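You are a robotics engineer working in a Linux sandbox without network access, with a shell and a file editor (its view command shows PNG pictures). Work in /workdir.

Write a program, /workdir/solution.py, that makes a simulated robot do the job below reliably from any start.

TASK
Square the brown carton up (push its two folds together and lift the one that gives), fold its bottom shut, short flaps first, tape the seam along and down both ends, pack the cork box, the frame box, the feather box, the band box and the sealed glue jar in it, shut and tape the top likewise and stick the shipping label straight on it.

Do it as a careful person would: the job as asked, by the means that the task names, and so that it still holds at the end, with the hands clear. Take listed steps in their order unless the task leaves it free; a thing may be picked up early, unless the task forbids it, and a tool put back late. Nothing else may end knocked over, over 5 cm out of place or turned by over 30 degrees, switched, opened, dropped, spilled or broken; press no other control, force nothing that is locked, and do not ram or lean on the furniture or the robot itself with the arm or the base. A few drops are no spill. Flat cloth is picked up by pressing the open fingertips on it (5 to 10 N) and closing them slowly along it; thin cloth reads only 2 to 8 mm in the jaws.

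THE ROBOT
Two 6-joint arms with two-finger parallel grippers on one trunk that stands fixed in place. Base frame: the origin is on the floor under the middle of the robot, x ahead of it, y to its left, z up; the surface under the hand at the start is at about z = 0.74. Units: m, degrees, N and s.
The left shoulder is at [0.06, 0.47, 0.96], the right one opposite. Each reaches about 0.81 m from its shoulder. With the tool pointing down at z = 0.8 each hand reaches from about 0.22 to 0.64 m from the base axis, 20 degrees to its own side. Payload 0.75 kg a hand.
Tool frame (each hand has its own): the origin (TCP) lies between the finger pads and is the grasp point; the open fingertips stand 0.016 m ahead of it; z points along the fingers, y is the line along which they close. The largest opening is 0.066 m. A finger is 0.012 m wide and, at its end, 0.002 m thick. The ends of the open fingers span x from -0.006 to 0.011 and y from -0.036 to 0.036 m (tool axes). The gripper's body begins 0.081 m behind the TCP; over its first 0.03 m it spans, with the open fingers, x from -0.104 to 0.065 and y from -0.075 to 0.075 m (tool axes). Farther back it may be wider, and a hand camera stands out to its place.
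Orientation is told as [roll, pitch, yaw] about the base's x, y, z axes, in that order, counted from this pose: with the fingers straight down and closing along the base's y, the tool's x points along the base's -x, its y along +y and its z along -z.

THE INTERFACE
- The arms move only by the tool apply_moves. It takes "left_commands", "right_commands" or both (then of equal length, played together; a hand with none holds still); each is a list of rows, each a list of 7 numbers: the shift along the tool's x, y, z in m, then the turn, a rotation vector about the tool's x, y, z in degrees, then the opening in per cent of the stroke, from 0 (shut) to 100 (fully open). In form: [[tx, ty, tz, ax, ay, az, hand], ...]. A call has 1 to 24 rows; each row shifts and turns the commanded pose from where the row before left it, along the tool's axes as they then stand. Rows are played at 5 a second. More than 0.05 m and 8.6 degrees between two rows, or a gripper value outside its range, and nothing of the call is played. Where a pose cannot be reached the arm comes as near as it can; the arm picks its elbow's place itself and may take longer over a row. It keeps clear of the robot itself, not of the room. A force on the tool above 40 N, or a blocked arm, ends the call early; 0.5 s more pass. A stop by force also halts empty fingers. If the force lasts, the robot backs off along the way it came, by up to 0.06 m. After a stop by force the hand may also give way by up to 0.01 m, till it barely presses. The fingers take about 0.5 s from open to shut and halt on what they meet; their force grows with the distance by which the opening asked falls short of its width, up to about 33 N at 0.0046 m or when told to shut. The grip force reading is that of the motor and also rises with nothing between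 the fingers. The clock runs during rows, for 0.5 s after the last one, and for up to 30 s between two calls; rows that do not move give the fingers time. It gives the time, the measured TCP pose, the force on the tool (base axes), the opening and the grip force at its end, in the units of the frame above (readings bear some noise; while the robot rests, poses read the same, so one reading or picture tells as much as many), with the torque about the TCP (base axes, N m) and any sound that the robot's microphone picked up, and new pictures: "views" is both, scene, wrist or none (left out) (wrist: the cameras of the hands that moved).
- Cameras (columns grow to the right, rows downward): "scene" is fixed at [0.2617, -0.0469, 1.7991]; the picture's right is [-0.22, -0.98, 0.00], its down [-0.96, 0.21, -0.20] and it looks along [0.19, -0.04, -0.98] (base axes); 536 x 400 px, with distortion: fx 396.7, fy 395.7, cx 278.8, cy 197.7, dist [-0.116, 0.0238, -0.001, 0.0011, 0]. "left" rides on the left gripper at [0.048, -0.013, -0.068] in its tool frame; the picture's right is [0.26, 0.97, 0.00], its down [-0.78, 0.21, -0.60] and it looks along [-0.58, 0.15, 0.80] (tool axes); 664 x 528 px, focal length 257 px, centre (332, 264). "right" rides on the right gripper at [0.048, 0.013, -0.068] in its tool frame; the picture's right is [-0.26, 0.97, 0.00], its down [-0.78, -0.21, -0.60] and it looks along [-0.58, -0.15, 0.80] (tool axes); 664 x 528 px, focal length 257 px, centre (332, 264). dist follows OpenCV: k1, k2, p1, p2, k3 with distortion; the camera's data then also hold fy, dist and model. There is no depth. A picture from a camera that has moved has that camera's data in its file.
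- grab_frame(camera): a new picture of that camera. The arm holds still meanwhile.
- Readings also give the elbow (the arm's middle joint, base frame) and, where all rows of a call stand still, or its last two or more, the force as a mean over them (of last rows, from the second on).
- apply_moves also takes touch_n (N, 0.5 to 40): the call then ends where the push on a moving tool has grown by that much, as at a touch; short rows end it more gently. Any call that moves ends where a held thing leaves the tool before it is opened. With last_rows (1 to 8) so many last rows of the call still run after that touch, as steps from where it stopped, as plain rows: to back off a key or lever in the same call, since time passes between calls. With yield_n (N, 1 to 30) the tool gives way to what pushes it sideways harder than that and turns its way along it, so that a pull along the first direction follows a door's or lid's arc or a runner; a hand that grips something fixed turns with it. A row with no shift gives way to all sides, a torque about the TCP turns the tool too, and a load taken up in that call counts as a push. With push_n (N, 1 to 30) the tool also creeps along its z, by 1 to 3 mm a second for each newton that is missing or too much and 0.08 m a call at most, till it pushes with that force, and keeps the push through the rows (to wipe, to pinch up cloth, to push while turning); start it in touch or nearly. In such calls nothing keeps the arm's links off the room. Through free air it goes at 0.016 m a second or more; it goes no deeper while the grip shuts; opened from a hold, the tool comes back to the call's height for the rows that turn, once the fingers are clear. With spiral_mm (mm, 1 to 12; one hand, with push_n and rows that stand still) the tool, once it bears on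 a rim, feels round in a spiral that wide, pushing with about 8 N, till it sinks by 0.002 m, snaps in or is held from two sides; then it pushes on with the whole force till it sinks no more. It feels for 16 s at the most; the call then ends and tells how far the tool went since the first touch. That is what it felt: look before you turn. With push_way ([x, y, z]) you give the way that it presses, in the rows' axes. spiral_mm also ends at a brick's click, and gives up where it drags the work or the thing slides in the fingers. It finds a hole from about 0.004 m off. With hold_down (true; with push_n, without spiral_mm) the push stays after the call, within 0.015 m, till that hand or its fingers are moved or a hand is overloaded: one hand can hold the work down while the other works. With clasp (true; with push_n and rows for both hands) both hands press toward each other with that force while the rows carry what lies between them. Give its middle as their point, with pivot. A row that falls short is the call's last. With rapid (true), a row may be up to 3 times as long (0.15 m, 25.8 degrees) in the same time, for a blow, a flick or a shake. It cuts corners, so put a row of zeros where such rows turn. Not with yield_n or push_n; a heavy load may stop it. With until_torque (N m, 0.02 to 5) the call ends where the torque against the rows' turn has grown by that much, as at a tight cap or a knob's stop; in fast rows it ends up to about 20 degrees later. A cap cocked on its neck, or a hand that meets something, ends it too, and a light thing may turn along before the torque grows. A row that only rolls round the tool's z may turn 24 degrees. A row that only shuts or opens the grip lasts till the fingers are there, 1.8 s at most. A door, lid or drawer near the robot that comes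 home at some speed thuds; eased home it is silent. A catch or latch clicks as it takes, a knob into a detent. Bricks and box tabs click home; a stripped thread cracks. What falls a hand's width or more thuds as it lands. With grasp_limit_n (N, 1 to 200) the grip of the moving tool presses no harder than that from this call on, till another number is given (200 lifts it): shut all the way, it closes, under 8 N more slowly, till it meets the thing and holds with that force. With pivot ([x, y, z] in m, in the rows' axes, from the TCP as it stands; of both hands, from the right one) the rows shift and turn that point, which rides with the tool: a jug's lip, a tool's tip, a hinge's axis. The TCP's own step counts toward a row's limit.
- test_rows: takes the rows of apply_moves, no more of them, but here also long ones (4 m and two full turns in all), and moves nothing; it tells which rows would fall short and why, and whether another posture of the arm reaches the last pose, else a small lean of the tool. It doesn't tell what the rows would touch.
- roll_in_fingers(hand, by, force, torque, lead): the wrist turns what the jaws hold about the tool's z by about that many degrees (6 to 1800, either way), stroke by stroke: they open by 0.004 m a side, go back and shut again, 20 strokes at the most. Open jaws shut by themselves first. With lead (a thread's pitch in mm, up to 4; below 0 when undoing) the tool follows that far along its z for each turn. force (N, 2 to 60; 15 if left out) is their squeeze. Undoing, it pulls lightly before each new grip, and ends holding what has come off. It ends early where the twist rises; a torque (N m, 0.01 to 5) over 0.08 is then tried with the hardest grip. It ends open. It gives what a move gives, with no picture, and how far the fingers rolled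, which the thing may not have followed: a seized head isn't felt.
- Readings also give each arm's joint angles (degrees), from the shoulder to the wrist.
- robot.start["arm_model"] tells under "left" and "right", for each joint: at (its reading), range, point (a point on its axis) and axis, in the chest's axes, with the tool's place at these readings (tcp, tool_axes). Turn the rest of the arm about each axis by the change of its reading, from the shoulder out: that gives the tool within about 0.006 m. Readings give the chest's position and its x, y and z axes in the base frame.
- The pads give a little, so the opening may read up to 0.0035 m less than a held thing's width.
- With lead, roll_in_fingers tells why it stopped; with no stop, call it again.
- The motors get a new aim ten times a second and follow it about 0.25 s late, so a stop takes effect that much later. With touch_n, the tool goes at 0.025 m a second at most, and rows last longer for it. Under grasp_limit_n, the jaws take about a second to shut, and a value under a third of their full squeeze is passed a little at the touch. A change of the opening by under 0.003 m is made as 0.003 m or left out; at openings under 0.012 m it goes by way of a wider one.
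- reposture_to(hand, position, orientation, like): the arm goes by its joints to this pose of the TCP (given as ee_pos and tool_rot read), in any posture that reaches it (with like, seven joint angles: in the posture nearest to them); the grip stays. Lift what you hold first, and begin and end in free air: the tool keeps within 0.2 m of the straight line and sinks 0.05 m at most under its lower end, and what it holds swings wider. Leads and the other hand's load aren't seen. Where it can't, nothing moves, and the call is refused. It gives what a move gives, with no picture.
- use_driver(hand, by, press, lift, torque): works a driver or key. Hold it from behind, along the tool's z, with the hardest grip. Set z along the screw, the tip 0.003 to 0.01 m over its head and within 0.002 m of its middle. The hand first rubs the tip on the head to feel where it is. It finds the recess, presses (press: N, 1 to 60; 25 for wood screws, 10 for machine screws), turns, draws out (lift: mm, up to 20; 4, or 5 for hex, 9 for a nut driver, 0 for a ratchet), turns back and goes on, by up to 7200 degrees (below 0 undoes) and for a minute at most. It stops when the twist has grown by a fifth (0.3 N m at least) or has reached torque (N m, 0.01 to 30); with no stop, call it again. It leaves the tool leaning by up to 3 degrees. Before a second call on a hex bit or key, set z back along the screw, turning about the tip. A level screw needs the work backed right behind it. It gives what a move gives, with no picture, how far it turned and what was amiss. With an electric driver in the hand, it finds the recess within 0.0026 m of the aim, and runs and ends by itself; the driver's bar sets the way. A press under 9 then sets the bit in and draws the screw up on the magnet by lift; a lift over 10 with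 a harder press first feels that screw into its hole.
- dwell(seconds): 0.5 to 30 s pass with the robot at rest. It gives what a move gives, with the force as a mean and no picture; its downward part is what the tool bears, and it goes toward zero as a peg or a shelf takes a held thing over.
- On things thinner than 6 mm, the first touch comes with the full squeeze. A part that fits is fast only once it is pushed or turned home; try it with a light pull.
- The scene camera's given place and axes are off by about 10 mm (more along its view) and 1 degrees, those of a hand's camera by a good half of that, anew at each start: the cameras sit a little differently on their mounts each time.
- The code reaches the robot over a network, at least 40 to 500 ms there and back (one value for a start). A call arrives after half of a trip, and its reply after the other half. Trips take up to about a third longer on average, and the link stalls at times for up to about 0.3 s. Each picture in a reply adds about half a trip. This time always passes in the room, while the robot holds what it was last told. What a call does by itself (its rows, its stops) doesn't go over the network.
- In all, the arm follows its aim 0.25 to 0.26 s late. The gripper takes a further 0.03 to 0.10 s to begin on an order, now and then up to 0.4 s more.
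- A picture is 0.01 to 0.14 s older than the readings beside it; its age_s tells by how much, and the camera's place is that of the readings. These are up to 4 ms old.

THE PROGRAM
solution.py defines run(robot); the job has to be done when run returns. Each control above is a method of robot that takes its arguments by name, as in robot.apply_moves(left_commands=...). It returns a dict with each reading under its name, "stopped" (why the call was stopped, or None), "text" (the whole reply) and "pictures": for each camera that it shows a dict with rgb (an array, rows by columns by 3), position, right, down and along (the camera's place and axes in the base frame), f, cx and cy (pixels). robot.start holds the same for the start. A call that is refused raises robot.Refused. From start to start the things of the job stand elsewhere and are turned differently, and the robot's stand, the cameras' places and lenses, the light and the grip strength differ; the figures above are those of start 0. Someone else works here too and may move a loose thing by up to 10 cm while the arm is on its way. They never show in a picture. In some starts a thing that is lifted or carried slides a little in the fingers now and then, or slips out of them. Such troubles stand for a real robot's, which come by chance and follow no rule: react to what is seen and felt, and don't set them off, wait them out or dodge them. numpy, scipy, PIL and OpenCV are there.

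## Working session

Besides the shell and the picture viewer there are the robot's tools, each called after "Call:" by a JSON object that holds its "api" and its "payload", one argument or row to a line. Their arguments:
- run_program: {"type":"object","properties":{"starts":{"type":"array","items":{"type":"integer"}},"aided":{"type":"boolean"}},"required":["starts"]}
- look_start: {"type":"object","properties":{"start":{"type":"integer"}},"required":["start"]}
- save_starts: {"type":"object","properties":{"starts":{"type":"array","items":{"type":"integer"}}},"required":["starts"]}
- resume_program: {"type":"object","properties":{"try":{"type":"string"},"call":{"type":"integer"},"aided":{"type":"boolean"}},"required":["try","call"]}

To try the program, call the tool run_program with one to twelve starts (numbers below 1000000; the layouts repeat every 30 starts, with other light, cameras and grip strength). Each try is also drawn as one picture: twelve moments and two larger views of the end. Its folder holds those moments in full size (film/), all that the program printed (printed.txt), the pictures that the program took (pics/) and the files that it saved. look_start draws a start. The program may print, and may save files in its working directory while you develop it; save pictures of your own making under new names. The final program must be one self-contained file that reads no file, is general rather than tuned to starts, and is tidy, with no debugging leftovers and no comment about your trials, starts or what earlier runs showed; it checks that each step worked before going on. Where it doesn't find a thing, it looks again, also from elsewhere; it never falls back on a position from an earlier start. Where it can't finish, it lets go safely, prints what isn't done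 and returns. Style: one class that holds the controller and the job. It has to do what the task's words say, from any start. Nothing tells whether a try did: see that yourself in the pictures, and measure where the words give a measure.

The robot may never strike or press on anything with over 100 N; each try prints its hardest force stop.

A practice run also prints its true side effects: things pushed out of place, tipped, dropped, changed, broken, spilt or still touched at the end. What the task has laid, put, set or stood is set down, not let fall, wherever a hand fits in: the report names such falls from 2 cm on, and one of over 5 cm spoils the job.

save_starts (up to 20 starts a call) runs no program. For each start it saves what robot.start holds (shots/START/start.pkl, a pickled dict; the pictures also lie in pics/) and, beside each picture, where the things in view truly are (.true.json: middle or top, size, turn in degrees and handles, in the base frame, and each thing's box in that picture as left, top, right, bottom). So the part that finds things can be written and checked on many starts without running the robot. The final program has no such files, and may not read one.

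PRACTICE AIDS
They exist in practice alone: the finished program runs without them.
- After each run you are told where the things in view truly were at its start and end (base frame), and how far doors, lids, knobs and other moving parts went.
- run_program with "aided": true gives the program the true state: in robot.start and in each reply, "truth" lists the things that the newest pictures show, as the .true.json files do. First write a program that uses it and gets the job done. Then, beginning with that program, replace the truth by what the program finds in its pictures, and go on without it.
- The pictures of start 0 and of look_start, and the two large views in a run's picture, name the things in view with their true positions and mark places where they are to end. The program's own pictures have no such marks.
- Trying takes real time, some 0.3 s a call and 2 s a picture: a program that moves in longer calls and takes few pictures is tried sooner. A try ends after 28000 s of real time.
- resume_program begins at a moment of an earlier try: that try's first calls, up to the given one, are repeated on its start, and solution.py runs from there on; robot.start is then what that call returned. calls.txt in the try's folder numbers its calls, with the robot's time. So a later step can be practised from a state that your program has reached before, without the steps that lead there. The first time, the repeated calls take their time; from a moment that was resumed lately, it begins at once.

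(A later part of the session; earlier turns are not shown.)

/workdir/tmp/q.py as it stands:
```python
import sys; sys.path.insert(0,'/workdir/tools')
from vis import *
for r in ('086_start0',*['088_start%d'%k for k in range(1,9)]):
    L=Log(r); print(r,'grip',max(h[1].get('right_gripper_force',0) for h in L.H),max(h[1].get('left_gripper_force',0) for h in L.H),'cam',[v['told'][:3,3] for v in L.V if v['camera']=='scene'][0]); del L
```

```bash
cd /workdir && cat src/30_image.py src/50_vision.py
```

```text
def project(view, points):
    """Pixels of points in a view; NaN for those well outside its field."""
    local = (points - view['pose'][:3, 3]) @ view['pose'][:3, :3]
    flat = local[..., :2] / np.where(local[..., 2:] > 0.01, local[..., 2:], np.nan)
    x, y = flat[..., 0], flat[..., 1]
    k1, k2, p1, p2, k3 = view['lens']
    r = np.where(x * x + y * y < 4, x * x + y * y, np.nan)
    gain = 1 + r * (k1 + r * (k2 + r * k3))
    bent = np.stack([x * gain + 2 * p1 * x * y + p2 * (r + 2 * x * x),
                     y * gain + 2 * p2 * x * y + p1 * (r + 2 * y * y)], -1)
    return bent * view['matrix'].diagonal()[:2] + view['matrix'][:2, 2]


def unproject(view, pixels):
    """Points at unit depth, in the camera's axes, for pixels."""
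    flat = cv2.undistortPoints(np.asarray(pixels, float).reshape(-1, 1, 2), view['matrix'], view['lens'])[:, 0]
    return np.c_[flat, np.ones(len(flat))]


def sample(image, pixels):
    """An image's values at a 2-D array of pixels."""
    return cv2.remap(image, np.nan_to_num(pixels).astype(np.float32), None, cv2.INTER_LINEAR,
                     borderMode=cv2.BORDER_REPLICATE)


def hsv(view):
    """A view's hues (with red at 0, not at 360), saturations and values."""
    balanced = cv2.GaussianBlur((view['rgb'] * view['gains']).astype(np.float32), (0, 0), 0.6)
    image = cv2.cvtColor(balanced, cv2.COLOR_RGB2HSV)
    image[..., 0] = (image[..., 0] + 60) % 360 - 60
    return image


def tinted(view, colour):
    """How surely each pixel has a colour, from 0 to 1."""
    if colour not in view:
        image, (low, high) = hsv(view), np.array(COLOURS[colour], np.float32).T
        inside = np.minimum(image - low, high - image) / np.float32([4, 0.04, 0.04])
        view[colour] = np.clip(inside.min(-1) + 0.5, 0, 1)
    return view[colour]


def in_sight(view, points, screens):
    """Which points lie in the picture with neither an arm nor one of the boxes `screens` before them."""
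    pixels, eye = project(view, points), view['pose'][:3, 3]
    seen = ((pixels > 3) & (pixels < np.subtract(view['rgb'].shape[1::-1], 4))).all(-1)
    centres, radii = view['arms']
    rays = points[seen] - eye
    along = unit(rays) @ (centres - eye).T
    hidden = (along > 0) & (along < norm(rays)[:, None]) & (norm(centres - eye) ** 2 - along ** 2 < radii ** 2)
    seen[seen] = ~hidden.any(1) & (cast(eye, rays, screens) > 1 - 0.003 / norm(rays))
    return seen


def outline(view, boxes, samples, screens):
    """Those edge points that lie on the boxes' visible outline: indices, pixels and outward normals."""
    index, places, along = samples
    points, eye = on_boxes(boxes, index, places), view['pose'][:3, 3]
    chosen = np.flatnonzero(in_sight(view, points, screens))
    points, ways = points[chosen], unit(boxes[index[chosen], :3, along[chosen]])
    across = unit(np.cross(points - eye, ways)) * 0.0002
    free, free_behind = (np.isinf(cast(eye, points + sign * across - eye, boxes)) for sign in (1, -1))
    pixels = project(view, points)
    normals = unit((project(view, points + 0.0002 * ways) - pixels)[:, ::-1] * (1, -1))
    outward = np.sign(((project(view, points + across) - pixels) * normals).sum(1)) * np.where(free, 1, -1)
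    keep = free != free_behind
    return chosen[keep], pixels[keep], (normals * outward[:, None])[keep]


def nearest_edges(view, colour, pixels, normals, reach):
    """How far along each normal the patch of a colour ends, in pixels, and how clear that end is."""
    steps = np.arange(-reach - 3, reach + 3.1, 0.5)
    track = pixels[:, None] + steps[:, None] * normals[:, None]
    rgb = sample(view['rgb'], track).astype(np.float32)
    member = cv2.blur(sample(tinted(view, colour), track), (3, 1))
    slope = norm(rgb[:, 2:] - rgb[:, :-2])
    contrast = np.minimum(norm(rgb[:, 9:-3] - rgb[:, 3:-9]) / 15, 1)
    clarity = member[:, 3:-9] * (1 - 0.7 * member[:, 9:-3]) * contrast
    best = np.argmax(clarity * np.exp(-0.7 * (steps[6:-6] / reach) ** 2), 1)
    rows, window = np.arange(len(best)), best[:, None] + 6 + np.arange(-4, 5)
    weights = slope[rows[:, None], window - 1] ** 4 + 1e-6
    return (weights * steps[window]).sum(1) / weights.sum(1), clarity[rows, best]


def top_view(views, colour, height, screens):
    """How surely each cell of GRID has a colour at a height, over the views that see it."""
    points = GRID + height * Z
    seen = [in_sight(view, points.reshape(-1, 3), screens).reshape(GRID.shape[:2]) for view in views]
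    votes = [sample(tinted(view, colour), project(view, points)) for view in views]
    return np.sum(np.multiply(seen, votes), 0) / np.maximum(np.sum(seen, 0), 1)


def footprint(boxes, radius=64):
    """The cells that boxes cover, seen from above, round the origin in the middle."""
    image = np.zeros((2 * radius + 1,) * 2, np.float32)
    for box in boxes:
        cv2.fillConvexPoly(image, cv2.convexHull(np.int32(apply(box, CORNERS)[:, 1::-1] / CELL + radius + 0.5)), 1)
    return image


def feature_tracks(views):
    """Features seen in three or more views: the view, the track and the ray of each sighting."""
    spots, looks, links = [], [], []
    for view in views:
        detector = cv2.SIFT_create(1500, contrastThreshold=0.02, enable_precise_upscale=True)
        keys, look = detector.detectAndCompute(cv2.cvtColor(view['rgb'], cv2.COLOR_RGB2GRAY), None)
        spots.append(unproject(view, [key.pt for key in keys]))
        looks.append(np.sqrt(look / look.sum(1, keepdims=True)))
    first = np.cumsum([0] + [len(s) for s in spots])
    for i, j in itertools.combinations(range(len(views)), 2):
        likeness = looks[i] @ looks[j].T
        match, rows = likeness.argmax(1), np.arange(len(likeness))
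        best = likeness[rows, match]
        mutual = best >= likeness.max(0)[match]
        likeness[rows, match] = 0
        pairs = rows[mutual & (1 - best < 0.56 * (1 - likeness.max(1))) & (norm(spots[i] - spots[j][match]) > 0.01)]
        if len(pairs) >= 15:
            _, fits = cv2.findEssentialMat(spots[i][pairs, :2], spots[j][match[pairs], :2], np.eye(3),
                                           cv2.RANSAC, 0.999, 0.004)
            if fits is not None and fits.sum() >= 15:
                pairs = pairs[fits[:, 0] > 0]
                links.append([first[i] + pairs, first[j] + match[pairs]])
    if len(links) < len(views):
        raise RuntimeError('the cameras see too little to check their places')
    ends = np.hstack(links)
    track = connected_components(sparse.coo_matrix((np.ones(ends.shape[1]), ends), (first[-1],) * 2))[1]
    seen_in = np.repeat(np.arange(len(views)), np.diff(first))
    counts = sparse.coo_matrix((np.ones(len(track)), (track, seen_in))).toarray()
    keep = ((counts.sum(1) >= 3) & (counts.max(1) == 1))[track]
    return seen_in[keep], np.unique(track[keep], return_inverse=True)[1], unit(np.vstack(spots))[keep]


def triangulate(cameras, track, rays, weights):
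    """The tracks' points, and for each sighting its miss (rad) and its distance."""
    gather = sparse.csr_matrix((weights, (track, np.arange(len(track)))))
    eyes, ways = cameras[:, :3, 3], np.einsum('nij,nj->ni', cameras[:, :3, :3], rays)
    across = np.eye(3) - 0.99999 * ways[:, :, None] * ways[:, None]
    pull = gather @ np.einsum('nij,nj->ni', across, eyes + ways)
    points = np.linalg.solve((gather @ across.reshape(-1, 9)).reshape(-1, 3, 3), pull[..., None])[..., 0]
    return points, unit(points[track] - eyes) - ways, norm(points[track] - eyes)

    # ------------------------------------------------------------------ seeing

    def look(self, *cameras):
        """New views from cameras, taken with the arms at rest."""
        hands = [hand for hand in HANDS if hand in cameras]
        if hands:
            self.play({hand: [self.goal(hand)] for hand in hands}, views='both' if 'scene' in cameras else 'wrist')
        pictures = (self.reply if hands else self.robot.grab_frame(camera='scene'))['pictures']
        views = []
        for camera in cameras:
            shot = pictures[camera]
            told = axes(vec(*shot['along']), vec(*shot['down']), shot['position'])
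            views.append(self.situate({
                'camera': camera, 'rgb': np.asarray(shot['rgb'], np.uint8), 'lens': vec(*shot.get('dist', [0] * 5)),
                'matrix': np.array([[shot['f'], 0, shot['cx'] - 0.5],
                                    [0, shot.get('fy', shot['f']), shot['cy'] - 0.5], [0, 0, 1]]),
                'told': told if camera == 'scene' else np.linalg.solve(self.read_pose(camera), told),
                'read': {hand: self.joints(hand) - self.offset[hand] for hand in HANDS},
                'gaps': {hand: self.gap(hand) for hand in HANDS}}))
        return views

    def camera_pose(self, view):
        camera = view['camera']
        pose = view['told'] @ self.mount[camera]
        if camera == 'scene':
            return pose
        return self.base[camera] @ forward(camera, view['read'][camera] + self.offset[camera])[0] @ pose

    def situate(self, view):
        """Adds the camera's true pose, its colour balance and the arms' places to a view."""
        arms = [arm_spheres(hand, (view['read'][hand] + self.offset[hand])[None], hand_spheres(view['gaps'][hand]))
                for hand in HANDS]
        centres, radii = np.vstack([arm[0][0] for arm in arms]), 1.3 * np.hstack([arm[1] for arm in arms]) + 0.006
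        pose = self.camera_pose(view)
        outside = norm(centres - pose[:3, 3]) > radii + 0.01
        return {**view, 'pose': pose, 'gains': self.gains[view['camera']], 'arms': (centres[outside], radii[outside])}

    def aim_camera(self, hand, target, azimuth, slope=55, away=0.28):
        """Brings a hand's camera to where it sees a point clear of the fingers, looking about that way."""
        sight = vec(-0.15, 0.05 * SIDE[hand], 1)
        poses, costs = [], []
        for swing, rise, stretch, roll in itertools.product((0, 25, -25, 50, -50, 80, -80), (0, 12, -12, -24),
                                                            (1, 1.3, 1.7), range(-90, 91, 30)):
            pose = shift(target) @ pointing(azimuth + swing, slope + rise, roll) @ shift(-away * stretch * Z)
            poses.append([pose @ np.linalg.inv(axes(sight, Y, (0.048, -0.012 * SIDE[hand], -0.068)))])
            costs.append(0.1 * abs(swing) + 0.2 * abs(rise) + 12 * (stretch - 1) + 0.02 * abs(roll))
        self.move(hand, poses[self.choose(hand, poses, np.array(costs), enough=30)[0]][0], STROKE)

    def calibrate(self):
        """Finds the joints' offsets and the cameras' true places from many views of the table."""
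        self.park(*HANDS)
        views = self.look('scene')
        for hand in HANDS:
            room, postures = self.gauge(hand), []
            while len(postures) < 13:
                point = self.random.uniform((0.28, -0.1, 0.94), (0.55, 0.45, 1.1)) * (1, SIDE[hand], 1)
                target = self.random.uniform((0.45, -0.2, 0.76), (0.7, 0.15, 0.76))
                roll = self.random.uniform(-30, 30) + 14 * (len(postures) - 6)
                q = self.posture(hand, axes(target - point, Y, point) @ turn(Z, roll) @ turn(Y, 25), 1)
                if leeway(q) > 14 and room(q[None]).min() > 0.05:
                    postures.append(q)
            for q in postures:
                self.travel(hand, q)
                views += self.look(hand)
            self.park(hand)
        points = self.adjust(views)
        for camera in self.gains:
            pixels = np.vstack([view['rgb'][tinted(view, 'table') > 0.5] for view in views if view['camera'] == camera])
            self.gains[camera] = TABLE_GREEN / pixels.mean(0)
        return [self.situate({key: view[key] for key in view if key != 'table'}) for view in views], points

    def adjust(self, views):
        """Fits the arms' and cameras' errors to the features that the views share; gives the features' places."""
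        seen_in, track, rays = feature_tracks(views)
        arm = np.r_[1, 1, 1, 2, 2, 3, [0.005] * 3, [0.6] * 3, [0.003] * 3, 0.4, 0.4, 0]
        spread = np.r_[arm, arm, 0.01, 0.01, 0.02, 1, 1, 1]

        def solve(x, weights):
            errors = x * spread
            for hand, (offset, mount, base) in zip(HANDS, errors[:36].reshape(2, 3, 6)):
                self.offset[hand], self.mount[hand] = offset, motion(mount)
                self.base[hand] = shift(shoulder(hand)) @ motion(base) @ shift(-shoulder(hand))
            self.mount['scene'] = motion(errors[36:])
            return triangulate(np.array([self.camera_pose(view) for view in views])[seen_in], track, rays, weights)

        x, weights = np.zeros(len(spread)), np.ones(len(track))
        for tolerance in 0.004 * vec(30, 20, 10, 6, 4, 3, 2, 1.5, 1, 1, 1, 1):
            for _ in range(4):
                _, miss, depth = solve(x, weights)
                trust = 1 / (1 + (norm(miss) / tolerance) ** 2)
                weights = (trust / np.maximum(depth, 0.1)) ** 2
            scale, miss = trust[:, None] / (1.5 * tolerance), solve(x, weights)[1]
            slopes = np.array([((solve(x + 0.01 * e, weights)[1] - miss) * scale).ravel() * 100 for e in np.eye(len(x))])
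            x -= np.linalg.solve(slopes @ slopes.T + np.eye(len(x)), slopes @ (miss * scale).ravel() + x)
        points, miss, _ = solve(x, weights)
        if np.median(norm(miss)) > 0.003:
            raise RuntimeError('the views do not agree on where the cameras are')
        return points[np.bincount(track, norm(miss) < 0.003) >= 4]

    def fit(self, name, views, pose, spread, frame=None, reaches=(0.03, 0.02, 0.012, 0.006, 0.004, 0.003)):
        """Fits a thing's outline to views; gives the share of it that is confirmed, its pose and its bends.

        `spread` tells how far each of these may be off: shift and turn in `frame`, then the carton's bends.
        """
        spread = np.pad(np.asarray(spread, float), (0, 15 - len(spread)))
        free = np.flatnonzero(spread)
        frame = shift(pose[:3, 3]) if frame is None else frame
        inner, others = np.linalg.solve(frame, pose), self.obstacles([name])

        def model(x):
            step = np.zeros(15)
            step[free] = x * spread[free]
            moved, bends = frame @ motion(step) @ inner, self.bends + step[6:]
            return {colour: moved @ boxes for colour, boxes in self.parts(name, bends).items()}, moved, bends

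        x, share = np.zeros(len(free)), 0.0
        samples = {colour: edge_points(boxes, 0.009 if name in (CARTON, GUN) else 0.005)
                   for colour, boxes in self.parts(name).items() if colour}
        for reach in reaches:
            parts, nudged = model(x)[0], [model(x + 0.001 * e)[0] for e in np.eye(len(x))]
            normal, pull, confirmed, total = np.eye(len(x)), -x, 0, 8
            for colour, (index, places, _) in samples.items():
                screens = np.concatenate([others, *(boxes for key, boxes in parts.items() if key != colour)])
                moved = np.array([on_boxes(other[colour], index, places) for other in nudged])
                for view in views:
                    chosen, pixels, normals = outline(view, parts[colour], samples[colour], screens)
                    if len(chosen) < 4:
                        continue
                    size = norm(moved[0, chosen] - view['pose'][:3, 3]).mean() / view['matrix'][0, 0]
                    span = int(np.clip(reach / size, 3, 40))
                    miss, clarity = nearest_edges(view, colour, pixels, normals, span)
                    slopes = ((project(view, moved[:, chosen]) - pixels) * normals).sum(-1) * 1000
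                    weights = np.where(clarity > 0.2, clarity, 0) / (1 + (3 * miss / span) ** 2) ** 2 * 2 / span
                    normal, pull = normal + (slopes * weights) @ slopes.T, pull + slopes @ (weights * miss)
                    confirmed += ((clarity > 0.2) & (np.abs(miss) < max(1.3, 0.002 / size))).sum()
                    total += len(chosen)
            x, share = x + np.linalg.solve(normal, pull), confirmed / total
        return (share, *model(x)[1:])

    def search(self, name, views, stance, yaws, spread):
        """The best fit of a thing anywhere on the table; `stance` is its pose over the origin before any yaw."""
        parts, scores = self.parts(name), np.zeros((len(yaws), *GRID.shape[:2]))
        for colour in filter(None, parts):
            votes = top_view(views, colour, (stance @ parts[colour])[:, 2, 3].mean(), np.array(self.fixtures))
            for score, yaw in zip(scores, yaws):
                inside = footprint(turn(Z, yaw) @ stance @ parts[colour])
                ring = cv2.dilate(inside, np.ones((7, 7))) - inside
                score += cv2.filter2D(votes, -1, inside / inside.sum() - ring / ring.sum(), borderType=0)
        best = (0.0, None, None)
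        for _ in range(6):
            k, i, j = np.unravel_index(scores.argmax(), scores.shape)
            scores[max(k - 2, 0):k + 3, norm(GRID - GRID[i, j]) < 0.04] = 0
            scores[:, norm(GRID - GRID[i, j]) < 0.04] *= 0.7
            best = max(best, self.fit(name, views, shift(GRID[i, j]) @ turn(Z, yaws[k]) @ stance, spread), key=first)
            if best[0] > 0.7:
                break
        return best

    def resting(self, attitude):
        """The carton's pose when it rests on the table over the origin."""
        corners = [apply(box, CORNERS) for box in attitude @ self.body(CARTON)]
        return raised(attitude, self.table - np.min(corners, (0, 1))[2])

    def stances(self, name):
        """The ways in which a thing may rest on the table, each with the yaws that tell its poses apart."""
        if name == CARTON and name in self.place:
            others = ((0, np.arange(40, 220, 10)), (90, np.arange(-180, 180, 10)), (180, np.arange(-150, 30, 10)))
            return [(shift(self.place[name][:3, 3] * (-1, -1, 0)) @ self.place[name], np.arange(-60, 61, 10)),
                    *((self.resting(turn(X, angle)), yaws) for angle, yaws in others
                      if self.bends[0] > 20 and not self.packed and abs(cos(angle) - self.place[name][2, 2]) > 0.03
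                      and (angle < 180 or self.bends[5] > 45))]
        rest = shift((self.table + RESTING[name]) * Z)
        if name == CARTON:
            return [(rest @ turn(X, 90), np.arange(-170, 0, 10))]
        return [(rest, np.arange(-180, 180, 10) if name == GUN else np.arange(-90, 90, 180 if name == JAR else 10))]

    def find(self, name, views, spread=ON_TABLE):
        """Brings a thing's place up to date from views, wherever it now is; tells whether it was seen."""
        found = self.fit(name, views, self.place[name], spread) if name in self.place else (0.0,)
        for k, (stance, yaws) in enumerate(self.stances(name)):
            if found[0] < (0.4 if k else 0.6):
                found = max(found, self.search(name, views, stance, yaws, spread), key=first)
        if found[0] >= 0.5:
            _, self.place[name], self.bends = found
            if name == LABEL:
                self.place[FEEDER] = self.place[LABEL]
        return found[0] >= 0.5

    def see(self, name, cameras=('scene', *HANDS), spread=ON_TABLE):
        """Looks at a thing, if need be from elsewhere; tells how far it is from where it was thought to be."""
        before = self.place.get(name, np.eye(4))
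        if self.find(name, self.look(*cameras), spread):
            step = between(before, self.place[name])
            return norm(step[:3]) + 0.001 * norm(step[3:]) * (name != JAR)
        free = [hand for hand in HANDS if not (self.force[hand].any() or self.clamped(hand))]
        self.stand_back(*free)
        views = self.look('scene')
        for hand, target in itertools.product(free, (vec(0.42, 0, 0), vec(0.48, 0.28, 0))):
            self.aim_camera(hand, target * (1, SIDE[hand], 1) + self.table * Z, -45 * SIDE[hand], away=0.35)
            views += self.look(hand)
            self.park(hand)
        if not self.find(name, views, spread):
            raise RuntimeError(f'the {name} is not to be seen')
        return np.inf

    def review(self):
        """Checks from above that the loose things are still where they were."""
        views = self.look('scene')
        for name in (GUN, LABEL, *GOODS):
            if name not in self.packed and not self.holds(name):
                points = wireframe(self.place[name] @ self.body(name))
                if in_sight(views[0], points, self.obstacles([name])).mean() > 0.7:
                    if self.fit(name, views, self.place[name], np.multiply(ON_TABLE, 0.001), reaches=(0.008,))[0] < 0.35:
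                        self.find(name, views)

    def survey(self):
        """Calibrates, then finds the table and everything on it."""
        views, points = self.calibrate()
        self.unknown = []
        names = (CARTON, LABEL, GUN, *GOODS)
        missing = [name for name in names if not self.find(name, views, (0.03, 0.03, 0.01, 0, 0, 15))]
        if len(missing) == len(names):
            raise RuntimeError('nothing is to be seen on the table')
        self.table = np.percentile([self.place[n][2, 3] - RESTING[n] for n in names if n not in missing], 70)
        for name in self.place:
            self.place[name][2, 3] = self.table + RESTING.get(name, RESTING[LABEL])
        green = top_view(views, 'table', self.table, self.obstacles()) > 0.5
        self.edges = vec(GRID[green.sum(1) > 30, 0, 0].min(), GRID[0, green.sum(0) > 20, 1].max())
        self.fence_off(points[(np.abs(points - (0.78, -0.1, self.table + 0.19)) < (0.22, 0.5, 0.1)).all(1)])
        for name in missing:
            self.see(name)
        self.fixtures.append(block((0.5, self.place[GUN][1, 3] - 0.36, self.table), (0.6, 0.4, 0.16)))

    def fence_off(self, points):
        """Makes an obstacle of the board that stands behind the work, from the features on it."""
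        if len(points) < 15:
            return
        terms = np.c_[np.ones(len(points)), points[:, 1:]]
        plane = vec(np.median(points[:, 0]), 0, 0)
        for tolerance in np.geomspace(0.06, 0.01, 12):
            trust = 1 / (1 + ((terms @ plane - points[:, 0]) / tolerance) ** 2)
            plane = np.linalg.lstsq(terms * trust[:, None], points[:, 0] * trust, rcond=None)[0]
        right, left = np.percentile(points[trust > 0.5, 1], (2, 98)) + (-0.08, 0.03)
        middle = vec(0, (right + left) / 2, self.table + 0.13)
        middle[0] = plane @ (1, *middle[1:])
        self.fixtures.append(axes(vec(1, *-plane[1:]), Y, middle) @ block(0.05 * Z, (0.32, left - right, 0.1)))
```

```bash
cd /workdir && cat src/60_goods.py src/70_setup.py src/78_label.py
```

```text
    # ------------------------------------------------------------------ carrying things

    def pick(self, hand, name, grasp, width, limit=14):
        """Takes a thing up with the tool at `grasp` in its frame; False if it is no longer where it was."""
        self.move(hand, raised(self.place[name] @ grasp, 0.07), STROKE)
        if self.see(name, (hand, 'scene')) > 0.015:
            return False
        self.go(hand, raised(self.place[name] @ grasp, 0.04), 0.008)
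        self.trim(hand)
        if self.see(name, (hand,)) > 0.015:
            return False
        self.go(hand, raised(self.place[name] @ grasp, 0.033), 0.004)
        self.go(hand, self.place[name] @ grasp, 0.006)
        self.grip(hand, 0, grasp_limit_n=limit)
        if abs(self.gap(hand) + 0.001 - width) > 0.005:
            self.grip(hand, STROKE, grasp_limit_n=200)
            self.go_by(hand, 0.07 * Z)
            return False
        self.held[hand] = name, np.linalg.inv(grasp)
        if name != GUN:
            self.go_by(hand, 0.06 * Z, 0.01)
        return True

    def check_grip(self, hand, *cameras):
        """Sees how a thing has slid between the pads; tells whether it was seen there."""
        name, grip = self.held[hand]
        views = self.look(*cameras or [hand])
        tool = self.tool(hand)
        slide, droops = (0.004, (0, -6, -12, 6)) if name == GUN else (0.01, (0,))
        share, pose, _ = max((self.fit(name, views, tool @ turn(Y, droop) @ grip, (slide, 0.0005, slide, 0.5, 10, 0.5),
                                       tool) for droop in droops), key=first)
        if self.has_lost(hand):
            raise RuntimeError(f'the {name} slipped out of the fingers')
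        if share > 0.4:
            self.held[hand] = name, np.linalg.solve(tool, pose)
        self.trace('grip %.2f %s' % (share, (between(tool @ grip, pose) * np.repeat([1e3, 1], 3)).round()), name)
        return share > 0.4

    def holding_at(self, hand, pose):
        """The tool pose that brings the held thing to a pose."""
        return pose @ np.linalg.inv(self.held[hand][1])

    def let_go(self, hand, opening=STROKE):
        name = self.held[hand][0]
        self.place[name] = self.pose_of(name)
        del self.held[hand]
        self.grip(hand, opening, grasp_limit_n=200)

    def put(self, hand, pose):
        """Sets the held thing down on the table."""
        name = self.held[hand][0]
        self.move(hand, self.holding_at(hand, raised(pose, 0.06)))
        self.check_grip(hand, 'scene', hand)
        self.go(hand, self.holding_at(hand, raised(pose, 0.018)), 0.01)
        self.trim(hand)
        self.go(hand, self.holding_at(hand, pose), 0.005)
        self.let_go(hand)
        self.place[name] = pose
        self.go_by(hand, 0.07 * Z, 0.015)
        self.see(name, (hand, 'scene'))

    def plan_carry(self, hand, name, poses, costs):
        """The cheapest way for a hand to bring one of the goods to one of the poses.

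        Gives the cost, the tool's pose on the thing before and after the fingers square it, its width and the pose.
        """
        size, options = self.size[name], []
        yaws = range(0, 360, 20) if name == JAR else range(0, 360, 90 if size[0] < 0.061 else 180)
        for yaw, slope, (lean, twist) in itertools.product(yaws, (90, 80, 70, 60, 50, 42),
                                                           ((0, 0), (13, 0), (-13, 0), (0, 18), (0, -18))):
            width = size[0] if yaw % 180 == 90 else size[1]
            if not (lean or twist) or width < 0.056 and name != JAR:
                tip = (0.008 + 0.0004 * abs(lean) - size[2] / 2) * Z + 0.01 * cos(slope) * heading(yaw)
                grasp = tip_at(tip, pointing(yaw, slope))
                options.append((0.05 * abs(80 - slope) + 3 * (width > 0.058) + 80 * width * bool(lean or twist),
                                turn(heading(yaw), lean) @ turn(Z, twist) @ grasp, grasp, width))
        margins = np.minimum(self.margins(hand, self.place[name] @ [option[1] for option in options], [name]), 9)
        ranked = [(cost - min(margin, 8 * margin - 28), *rest)
                  for margin, (cost, *rest) in zip(margins, options) if margin > -1]
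        best = (np.inf, None, None, None, None)
        for cost, taking, grasp, width in sorted(ranked, key=first)[:4] if len(poses) else ():
            paths = np.stack([raised(poses @ grasp, height) for height in np.linspace(0, 0.07, 4)], 1)
            k, margin = self.choose(hand, paths, costs, STROKE, [name], enough=9)
            if margin > 2:
                best = min(best, (cost + costs[k] - margin, taking, grasp, width, poses[k]), key=first)
        return best

    def free_places(self, name, spot, keep_out=(), within=1.0):
        """The poses in which one of the goods could stand on the table, and what each costs."""
        cells = GRID[::4, ::4].reshape(-1, 3)
        cells = cells[(norm(cells[:, :2] - spot) < within) & (cells[:, 0] < 0.62)]
        rest = (self.table + self.size[name][2] / 2) * Z
        boxes = np.array([*self.obstacles([name]), *keep_out, self.place[LABEL] @ block(0.01 * X, (0.19, 0.15, 0.2)),
                          self.place[GUN] @ block((-0.2, 0.0315, 0), (0.3, 0.115, 0.2))])
        poses, costs = [], []
        for yaw in range(0, 360, 30):
            points = cells[:, None] + rest + wireframe(turn(Z, yaw) @ self.body(name))
            room = distance(points, boxes).min((1, 2))
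            inside = (points[..., 0].min(1) > self.edges[0]) & (points[..., 1].max(1) < self.edges[1])
            for cell, spare in zip(cells[inside & (room > 0.008)], room[inside & (room > 0.008)]):
                poses.append(shift(cell + rest) @ turn(Z, yaw))
                costs.append(40 * norm(cell[:2] - spot) + 150 * max(cell[0] - 0.54, 0) - 250 * min(spare, 0.03))
        return np.reshape(poses, (-1, 4, 4)), np.array(costs)

    def ferry(self, name, spot, keep_out, onward=None):
        """Moves one of the goods to the free place nearest to a spot; tells whether there was a way.

        With `onward` grasps, it has to be a place from which the right hand can take it with one of them.
        """
        for _ in range(4):
            poses, costs = self.free_places(name, spot, keep_out, 1 if onward is None else 0.16)
            if onward is not None:
                suited = self.margins(RIGHT, poses[:, None] @ onward[::len(onward) // 2], [name, LEFT]).max(1) > 9
                poses, costs = poses[suited], costs[suited]
            plans = {hand: self.plan_carry(hand, name, poses, costs) for hand in HANDS}
            hand = min(plans, key=lambda hand: plans[hand][0])
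            _, taking, grasp, width, pose = plans[hand]
            if grasp is None:
                return False
            self.park(OTHER[hand])
            if self.pick(hand, name, taking, width):
                self.held[hand] = name, np.linalg.inv(grasp)
                self.put(hand, pose)
                return True
        raise RuntimeError(f'the {name} cannot be picked up')

    def put_aside(self, hand):
        """Sets one of the goods down on the nearest free place."""
        name = self.held[hand][0]
        poses, costs = self.free_places(name, self.place[name][:2, 3])
        paths = np.stack([self.holding_at(hand, raised(poses, height)) for height in (0, 0.03, 0.06)], 1)
        self.put(hand, poses[self.choose(hand, paths, costs, STROKE, enough=12)[0]])

    def in_the_way(self, boxes, room=0.0):
        return [name for name in GOODS if name not in self.packed
                and distance(wireframe(self.place[name] @ self.body(name)), np.array(boxes)).min() < room]

    def hand_room(self, pose, opening):
        """Boxes round those parts of a hand that come low enough to meet the goods."""
        spheres = hand_spheres(opening)
        return [block(centre, [2 * radius + 0.02] * 3) for centre, radius
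                in zip(apply(pose, spheres[:, :3]), spheres[:, 3]) if centre[2] - radius < self.table + 0.05]

    def make_room(self, boxes):
        """Moves the goods that stand in the boxes aside."""
        for _ in range(8):
            self.park(*HANDS)
            self.review()
            names = sorted(self.in_the_way(boxes), key=lambda name: -self.place[name][1, 3])
            if not any(self.ferry(name, vec(0.38, 0.16), boxes) for name in names):
                break
        if self.in_the_way(boxes, -0.02):
            raise RuntimeError('there is no room to work on the table')

    # ------------------------------------------------------------------ squaring the carton up

    def pin_pose(self, flat, hold, height=0.0, inward=0.0):
        """The left hand's shut fingertips on the strip of the lower layer that the upper one leaves bare."""
        spot = apply(flat, (-0.055, 0, SHORT_HINGE + FLAP - inward))
        spot[2] = self.table + BOARD + height
        return tip_at(spot, turn(Z, bearing(-flat[:3, 2])) @ pointing(*hold), vec(0.005, -0.002, 0))

    def lift_pose(self, flat, hold, angle, radius=0.14):
        """The right hand's lower fingertip under the fold that gives, with the walls opened by an angle."""
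        along, (slope, swing, side) = flat[:3, 0], hold
        hinge = apply(flat, (0.03, 0, 0.085)) * (1, 1, 0) + (self.table + BOARD) * Z
        spot = hinge + radius * (cos(angle) * along + sin(angle) * Z) + 0.005 * (sin(angle) * along - cos(angle) * Z)
        attitude = pointing(bearing(-along) + swing, max(35, slope - 0.8 * angle), 90 * side)
        return tip_at(spot, attitude, -side * STROKE / 2 * Y)

    def cramped(self, flats):
        """By how much the flat carton lacks room, on its way through poses or when it opens in the last one."""
        gaps = [distance(wireframe(self.place[name] @ self.body(name)), np.array(flats) @ SHEET).min() * weight
                for name, weight in ((GUN, 0.5), (FEEDER, 2), (LABEL, 0.5))]
        overhang = self.edges[0] - 0.01 - apply(flats[-1], (0, 0, LONG_HINGE + FLAP))[0]
        return np.maximum([overhang, *np.negative(gaps)], 0).sum()

    def plan_squaring(self):
        """A place for the flat carton where both hands can open it, the next stop on the way and the room needed."""
        here, plans = self.place[CARTON], []
        staying = [wireframe(self.place[name] @ self.body(name)) for name in GOODS
                   if name not in self.in_the_way(self.work_room())]
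        for x, y, yaw in itertools.product(np.arange(0.43, 0.52, 0.01), np.arange(-0.22, -0.05, 0.02),
                                           range(-125, -79, 5)):
            flat = shift((x, y, here[2, 3])) @ turn(Z, yaw) @ shift(WIDTH / 2 * X) @ turn(X, 90)
            hold = next((hold for hold in PIN_HOLDS if self.pin_margin(flat, hold) > 7), None)
            step, part = between(here, flat), line(here, flat, 1, 30)[0]
            for stop in (part, shift(flat[:3, 3] - part[:3, 3]) @ part) if hold else ():
                way = [*line(here, stop, count=3), *line(stop, flat, count=3)]
                room = np.array([*way @ SHEET, *self.hand_room(self.pin_pose(flat, hold), 0)])
                moved = sum(distance(points, room).min() < 0.003 for points in staying)
                cost = 60 * norm(step[:3]) + 0.1 * norm(step[3:]) + 5 * moved
                plans.append((cost + 500 * self.cramped(way) + 1000 * self.cramped([flat]), flat, stop, room))
        for _, flat, stop, room in sorted(plans, key=first):
            if self.squaring_grips(flat, list(GOODS))[0] > 6:
                return flat, stop, room
        raise RuntimeError('there is no place to open the carton')

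    def pin_margin(self, flat, hold):
        """How well the left hand reaches the strip, with the lower aim of its push clear of the robot's stand."""
        q, spheres = self.posture(LEFT, self.pin_pose(flat, hold), 1), hand_spheres(0)
        aim = raised(forward(LEFT, q - self.offset[LEFT])[0], -0.035)
        return min(leeway(q), 1000 * (distance(apply(aim, spheres[:, :3]), STAND)[:, 0] - spheres[:, 3]).min() + 3)

    def squaring_grips(self, flat, skip=()):
        """The margin with which the hands can open the carton where it lies, and how each is best held."""
        skip = (CARTON, *HANDS, *skip)
        pin = max(PIN_HOLDS, key=lambda hold: min(self.pin_margin(flat, hold), 7))
        _, left = self.choose(LEFT, [[self.pin_pose(flat, pin, 0, inward) for inward in (-0.005, 0.008)]], 0, 0, skip)
        holds = list(itertools.product((50, 60, 70), (0, -15, 15), (1, -1)))
        lifts = [[self.lift_pose(flat, hold, *stage) for stage in ((4, 0.165), (25, 0.18), (50, 0.165), (110, 0.165))]
                 for hold in holds]
        j, right = self.choose(RIGHT, lifts, 0.1 * np.abs(holds).sum(1), STROKE, skip, enough=10)
        return min(left, right, self.pin_margin(flat, pin)), pin, holds[j]

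    def slide_flat(self, target):
        """Slides the flat carton toward a pose under the right hand's fingertips; small circles let it turn."""
        def hold(pose, azimuth):
            return tip_at(apply(pose, (-0.01, 0.005, 0)), pointing(bearing(pose[:3, 0]) + azimuth, 86))

        azimuth, = self.best(RIGHT, zip(range(0, 360, 30)),
                             lambda azimuth: [hold(self.place[CARTON], azimuth), hold(target, azimuth)],
                             lambda azimuth: 0.02 * abs(azimuth - 120), opening=STROKE)
        self.move(RIGHT, raised(hold(self.place[CARTON], azimuth), 0.05), STROKE)
        if self.see(CARTON, ('scene', RIGHT)) > 0.02:
            return
        twist = wrap(bearing(target[:3, 0]) - bearing(self.place[CARTON][:3, 0]))
        start, end = hold(self.place[CARTON], azimuth), hold(target, azimuth + np.clip(0.6 * twist, -12, 12))
        self.touch(RIGHT, start, -Z)
        self.press(RIGHT, -10 * Z)
        circles = round(abs(twist) / 8)
        path = line(start, end, count=max(16 * circles, len(line(start, end, 0.006))))
        angles = np.linspace(0, 360 * circles, len(path) + 1)[1:]
        path = np.array([shift(0.008 * min(1, angle / 120, (angles[-1] - angle) / 120) * heading(angle)) @ pose
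                         for angle, pose in zip(angles, path)])
        self.play({RIGHT: path}, {RIGHT: 5 * unit(np.diff(path[:, :3, 3], axis=0, prepend=[start[:3, 3]])) - 10 * Z})
        self.press(RIGHT, 0 * Z)
        self.go_by(RIGHT, 0.06 * Z)
        self.place[CARTON] = target
        self.see(CARTON, ('scene', RIGHT))

    def touch(self, hand, target, way):
        """Brings a hand up to a surface, the last part slowly and along `way`."""
        self.go(hand, shift(-0.016 * way) @ target, 0.015)
        self.trim(hand)
        self.go(hand, target, 0.004)

    def open_carton(self):
        """Pushes the right fold toward the left one and lifts it, while the left hand holds the lower layer."""
        self.see(CARTON, ('scene',))
        heights = itertools.cycle((0.003, 0.0045, 0.0015))
        for _ in range(15):
            if self.bends[0] > 25:
                return
            target, stop, room = self.plan_squaring()
            self.make_room([*room, *self.work_room()])
            here = self.place[CARTON]
            if (norm(between(here, target)[:3]) > 0.03 or self.squaring_grips(here)[0] < 3
                    or self.cramped([here]) > self.cramped([target]) + 0.012):
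                self.slide_flat(stop)
            else:
                self.lift_fold(next(heights))
        raise RuntimeError('the carton does not open')

    def opened(self, flat, angle):
        """Notes that the walls have opened by an angle over a front wall that has stayed put."""
        self.place[CARTON] = flat @ shift(WIDTH / 2 * (heading(angle) - heading(2)))
        self.bends[0] = angle

    def lift_fold(self, height):
        """One try at opening the flat carton, with the left fingers coming in at a height."""
        _, pin, hold = self.squaring_grips(self.place[CARTON])
        self.move(RIGHT, raised(self.lift_pose(self.place[CARTON], hold, 4, 0.165), 0.06), STROKE)
        self.move(LEFT, self.pin_pose(self.place[CARTON], pin, 0.065, -0.006), 0)
        if self.see(CARTON) > 0.01:
            return False
        flat = self.place[CARTON]
        self.touch(LEFT, self.pin_pose(flat, pin, height + 0.003, -0.008), -Z)
        self.go(LEFT, self.pin_pose(flat, pin, height + 0.002, -0.006), 0.001)
        self.trim(LEFT)
        self.go(LEFT, self.pin_pose(flat, pin, height, 0.002), 0.002)
        self.trace('in')
        self.go(LEFT, self.pin_pose(flat, pin, 0, 0.008), 0.0008, force=-16 * Z)
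        self.see(CARTON)
        flat = self.place[CARTON]
        self.touch(RIGHT, self.lift_pose(flat, hold, 2, 0.158), -Z)
        self.trace('z%.1f' % (1e3 * (apply(self.tool(RIGHT), (.004, -hold[2] * .035, .016))[2] - self.table)))
        self.go(RIGHT, self.lift_pose(flat, hold, 2.3), 0.003)
        self.trace('z%.1f' % (1e3 * (apply(self.tool(RIGHT), (.004, -hold[2] * .035, .016))[2] - self.table)))
        self.play({RIGHT: [self.lift_pose(flat, hold, angle) for angle in np.arange(3, 46, 2)]})
        self.opened(flat, 42)
        share = self.fit(CARTON, self.look('scene', LEFT), self.place[CARTON], (0.01, 0.01, 0, 0, 0, 4, 0.3))[0]
        self.trace('lift %.2f' % share)
        if share < 0.7:
            self.press(LEFT, 0 * Z)
            self.go(LEFT, self.pin_pose(flat, pin, 0.005, -0.008), 0.004)
            self.play({RIGHT: [self.lift_pose(flat, hold, angle) for angle in np.arange(43, 3, -2.5)]})
            self.go(RIGHT, self.lift_pose(flat, hold, 4, 0.17), 0.01)
            self.opened(flat, 2)
        else:
            arc = [self.lift_pose(flat, hold, angle, 0.148 - angle / 4000) for angle in np.arange(48, 106, 3)]
            self.play({RIGHT: arc})
            self.wait(10)
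            self.trace('top')
            self.play({RIGHT: arc[::-1]})
            self.go(RIGHT, self.lift_pose(flat, hold, 25, 0.19), 0.01)
            self.press(LEFT, 0 * Z)
            self.go_by(LEFT, 0.012 * Z, 0.004)
            self.opened(flat, 54)
        self.go(LEFT, self.pin_pose(flat, pin, 0.065, -0.008), 0.015)
        self.go(LEFT, self.pin_pose(flat, pin, 0.1, -0.03), 0.015)
        self.park(LEFT)
        self.see(CARTON, ('scene', RIGHT), LYING)

    def work_room(self):
        """The space in which the carton is stood up, shut and turned over, and the space that it then walls off."""
        return [shift((*WORK_SPOT, self.table)) @ box for box in (
            turn(Z, WORK_YAW) @ block((0, 0, 0), (0.33, 0.22, 0.2)), block((0.02, -0.02, 0), (0.28, 0.29, 0.2)),
            block((0.25, -0.07, 0), (0.2, 0.34, 0.2)))]


    # ------------------------------------------------------------------ labelling

    def label_spot(self):
        """Where the label belongs: on the far flap, along the seam."""
        return self.place[CARTON] @ shift((0, -0.03, FACE)) @ turn(Z, 180)

    def plan_label(self):
        """The margin with which the left hand can take the label and lay it, and how it best holds it."""
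        holds = list(itertools.product((0, -15, 15, -30, 30, -45, -60), (1, -1)))
        paths = [[*(self.place[LABEL] @ shift(offset) @ label_grasp(*hold) for offset in PEELING),
                  *(self.label_spot() @ shift(offset) @ label_grasp(*hold) for offset in LAYING)] for hold in holds]
        costs = 0.12 * np.abs(holds).sum(1)
        plans = {bend: self.choose(LEFT, paths, costs, 0.033, (LABEL, FEEDER, RIGHT), bend, 10) for bend in (1, -1)}
        bend = max(plans, key=lambda bend: plans[bend][1] - costs[plans[bend][0]])
        return plans[bend][1], label_grasp(*holds[plans[bend][0]]), bend

    def pull_carton(self, length):
        """The right hand hooks over the shut carton's far edge and draws it nearer."""
        def hook(inward, height):
            return self.place[CARTON] @ tip_at((0, inward - WIDTH / 2 - 0.01, FACE + height), pointing(-90, 90))

        self.move(RIGHT, hook(-0.012, 0.03), STROKE)
        for place in ((-0.012, -0.022), (length, -0.022), (length - 0.012, -0.02), (length - 0.012, 0.06)):
            self.go(RIGHT, hook(*place), 0.006)
        self.place[CARTON] = self.place[CARTON] @ shift(length * Y)
        self.see(CARTON, ('scene', RIGHT))

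    def take_label(self):
        """Peels the label off its feeder by the end that stands out."""
        for _ in range(6):
            margin, grasp, bend = self.plan_label()
            if margin < 4 and self.place[CARTON][0, 3] > self.edges[0] + 0.06:
                self.pull_carton(0.03)
                continue
            self.park(RIGHT)
            self.move(LEFT, self.place[LABEL] @ shift((-0.03, 0, 0.04)) @ grasp, 0.033, bend)
            if self.see(LABEL, ('scene', LEFT)) < 0.01:
                break
        start, *way = (self.place[LABEL] @ shift(offset) @ grasp for offset in PEELING)
        self.go(LEFT, shift(-0.028 * self.place[LABEL][:3, 0]) @ start, 0.01)
        self.trim(LEFT)
        self.go(LEFT, start, 0.004)
        self.grip(LEFT, 0)
        self.trace('shut', LABEL)
        self.held[LEFT] = LABEL, np.linalg.inv(grasp)
        for pose in way:
            self.go(LEFT, pose, 0.005)

    def over_label(self, along, height, slope, roll):
        return self.label_spot() @ tip_at((along, 0, height + 0.003), pointing(180, slope, roll))

    def rubbing_hold(self, *skip):
        return self.best(RIGHT, itertools.product((52, 58, 64), (0, 180)),
                         lambda *hold: [self.over_label(along, 0, *hold) for along in (0.07, -0.055)],
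                         opening=0.058, skip=skip)

    def lay_label(self):
        """Lays the label on the top, far end first, and presses it on before the left hand lets go."""
        self.see(CARTON, ('scene',))
        if not self.holds(LABEL):
            self.take_label()
        for _ in range(4):
            hold = self.rubbing_hold(LEFT)
            self.move(LEFT, self.holding_at(LEFT, self.label_spot() @ shift(LAYING[0])), bend=None)
            self.move(RIGHT, self.over_label(0.09, 0.08, *hold), 0.058)
            if self.see(CARTON, ('scene', RIGHT)) < 0.01:
                break
        self.trim(LEFT)
        if not self.check_grip(LEFT, 'scene', RIGHT):
            del self.held[LEFT]
            raise RuntimeError('the label is not in the fingers')
        for offset in LAYING:
            self.go(LEFT, self.holding_at(LEFT, self.label_spot() @ shift(offset)), 0.005)
        for along in (0.045, 0.015):
            self.touch(RIGHT, self.over_label(along, 0, *hold), -Z)
            self.press(RIGHT, -10 * Z)
            if along < 0.03:
                self.let_go(LEFT, 0.012)
                self.place[LABEL] = self.label_spot()
                self.go_by(LEFT, -0.03 * self.label_spot()[:3, 0], 0.005)
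                self.go_by(LEFT, 0.06 * (Z - self.label_spot()[:3, 0]))
            self.go(RIGHT, self.over_label(along, 0.025, *hold), 0.008, force=0 * Z)
        self.trace('free', LABEL)

    def rub_label(self):
        """The right hand rubs the label down while the left one holds the carton."""
        self.hold_top(0.094, -0.03, (170, 150, 130), slopes=(33, 40))
        hold = self.rubbing_hold(LABEL)
        for opening in (0.058, 0.018):
            self.move(RIGHT, self.over_label(-0.05, 0.025, *hold), opening)
            self.touch(RIGHT, self.over_label(-0.05, 0, *hold), -Z)
            self.press(RIGHT, -11 * Z)
            self.go(RIGHT, self.over_label(0.062, 0, *hold), 0.004, force=6 * self.label_spot()[:3, 0] - 11 * Z)
            self.trace('rubbed', LABEL)
            self.go(RIGHT, self.over_label(0.05, 0.025, *hold), 0.008, force=0 * Z)
        self.stand_back(*HANDS)
        self.see(CARTON, ('scene',))
        share, pose, _ = self.fit(LABEL, self.look('scene'), raised(self.label_spot(), 0.001), ON_TABLE)
        self.trace('label %.2f %s' % (share, between(self.label_spot(), pose)), LABEL)
        if share < 0.6 or abs(between(self.label_spot(), pose)[5]) > 6:
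            raise RuntimeError('the label does not lie straight on the carton')
```

```bash
cd /workdir && cat tools/ed.py tools/sum.sh tools/q.py tools/pic.py; ls runs | tail -15; ls runs/097_start11
```

```text
"""rep(file, name, text): replace a def (method or function) by name;  sub(file, old, new)"""
import re,glob
def _files(): return sorted(glob.glob('/workdir/src/[0-9]*.py'))+['/workdir/src/dev.py']*bool(glob.glob('/workdir/src/dev.py'))
def rep(name,text):
    for f in _files():
        s=open(f).read(); m=re.search(r'^( *)def %s\(.*\n(?:(?:\1 .*)?\n)*'%name,s,re.M)
        if m:
            tail=len(m[0])-len(m[0].rstrip('\n'))
            open(f,'w').write(s[:m.start()]+(text.strip('\n')+'\n'*tail if text else '')+s[m.end():]); return
    raise SystemExit('no def '+name)
def sub(old,new):
    hits=[f for f in _files() for _ in range(open(f).read().count(old))]
    if len(hits)!=1: raise SystemExit(f'{len(hits)} hits for {old[:70]!r}')
    s=open(hits[0]).read(); open(hits[0],'w').write(s.replace(old,new))
#!/bin/bash
# sum.sh [max lines per run] : mishaps of the last run call
cd /workdir; n=$(ls runs | tail -1 | cut -d_ -f1); for d in runs/${N:-$n}_*; do echo "== ${d#runs/} steps $(grep ^STEP $d/printed.txt | sed 's/STEP \([0-9]*\).* call \([0-9]*\).*/\1:\2/' | tr '\n' ' ') $(grep -c '^ALL DONE' $d/printed.txt | sed 's/1/DONE/;s/0/FAILED/')"; sed 's/ *$//' $d/printed.txt | grep -E "^Mishap|MISHAP|^ERR|^While" | sed 's/ play:[0-9]*//;s/ send:[0-9]*//;s/; the commanded pose is now the measured one//' | head -${1:-6} | cut -c1-${2:-210}; done
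"""q.py run first last hand: joints, aims and notes"""
import sys; sys.path.insert(0,'/workdir/tools')
from vis import *
L=Log(sys.argv[1]); h=dict(l=LEFT,r=RIGHT)[sys.argv[4]]
for n,r,aim,st in L.H:
    if int(sys.argv[2])<=n<=int(sys.argv[3]) and h+'_ee_pos' in r:
        print(n,'/'.join(s for s in st if s not in('call','send','play','run','attempt'))[-28:],np.int32(np.array(r[h+'_ee_pos'])*1e3),np.int32(np.delete(r[h+'_joint angles'],2)),'aim',np.int32(aim[h]),'F',np.int32(r[h+'_ft_force']),*re.findall(r'\(row.*|stopped in row \d+',r['text']))
"""pic.py run:call[cams]... : logged views (cams: letters of s,l,r); env S = height"""
import sys; sys.path.insert(0,'/workdir/tools')
from vis import *
import re
S=int(os.environ.get('S',300)); ims=[]; logs={}
for a in sys.argv[1:]:
    if ':' in a: run,a=a.split(':')
    n,c=re.match(r'(\d+)(\w*)',a).groups(); L=logs[run]=logs.get(run) or Log(run)
    for i,v in enumerate(L.V):
        if v['n']==int(n) and v['camera'][0] in (c or 'slr'):
            im=L.view(i)['rgb']
            if v['camera']=='scene' and not os.environ.get('WIDE'): im=im[100:320,170:445]
            ims.append(cv2.resize(im,(S*5//4,S),interpolation=cv2.INTER_AREA if len(im)>S else cv2.INTER_CUBIC))
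sheet(ims,min(len(ims),int(os.environ.get('C',1500//(S*5//4)))))
096_start0
096_start13
096_start6
097_start10
097_start11
097_start12
097_start13
097_start14
097_start15
097_start16
097_start31
097_start36
097_start37
097_start38
097_start9
calls.txt
film.png
marks.pkl
printed.txt
solution.py
```

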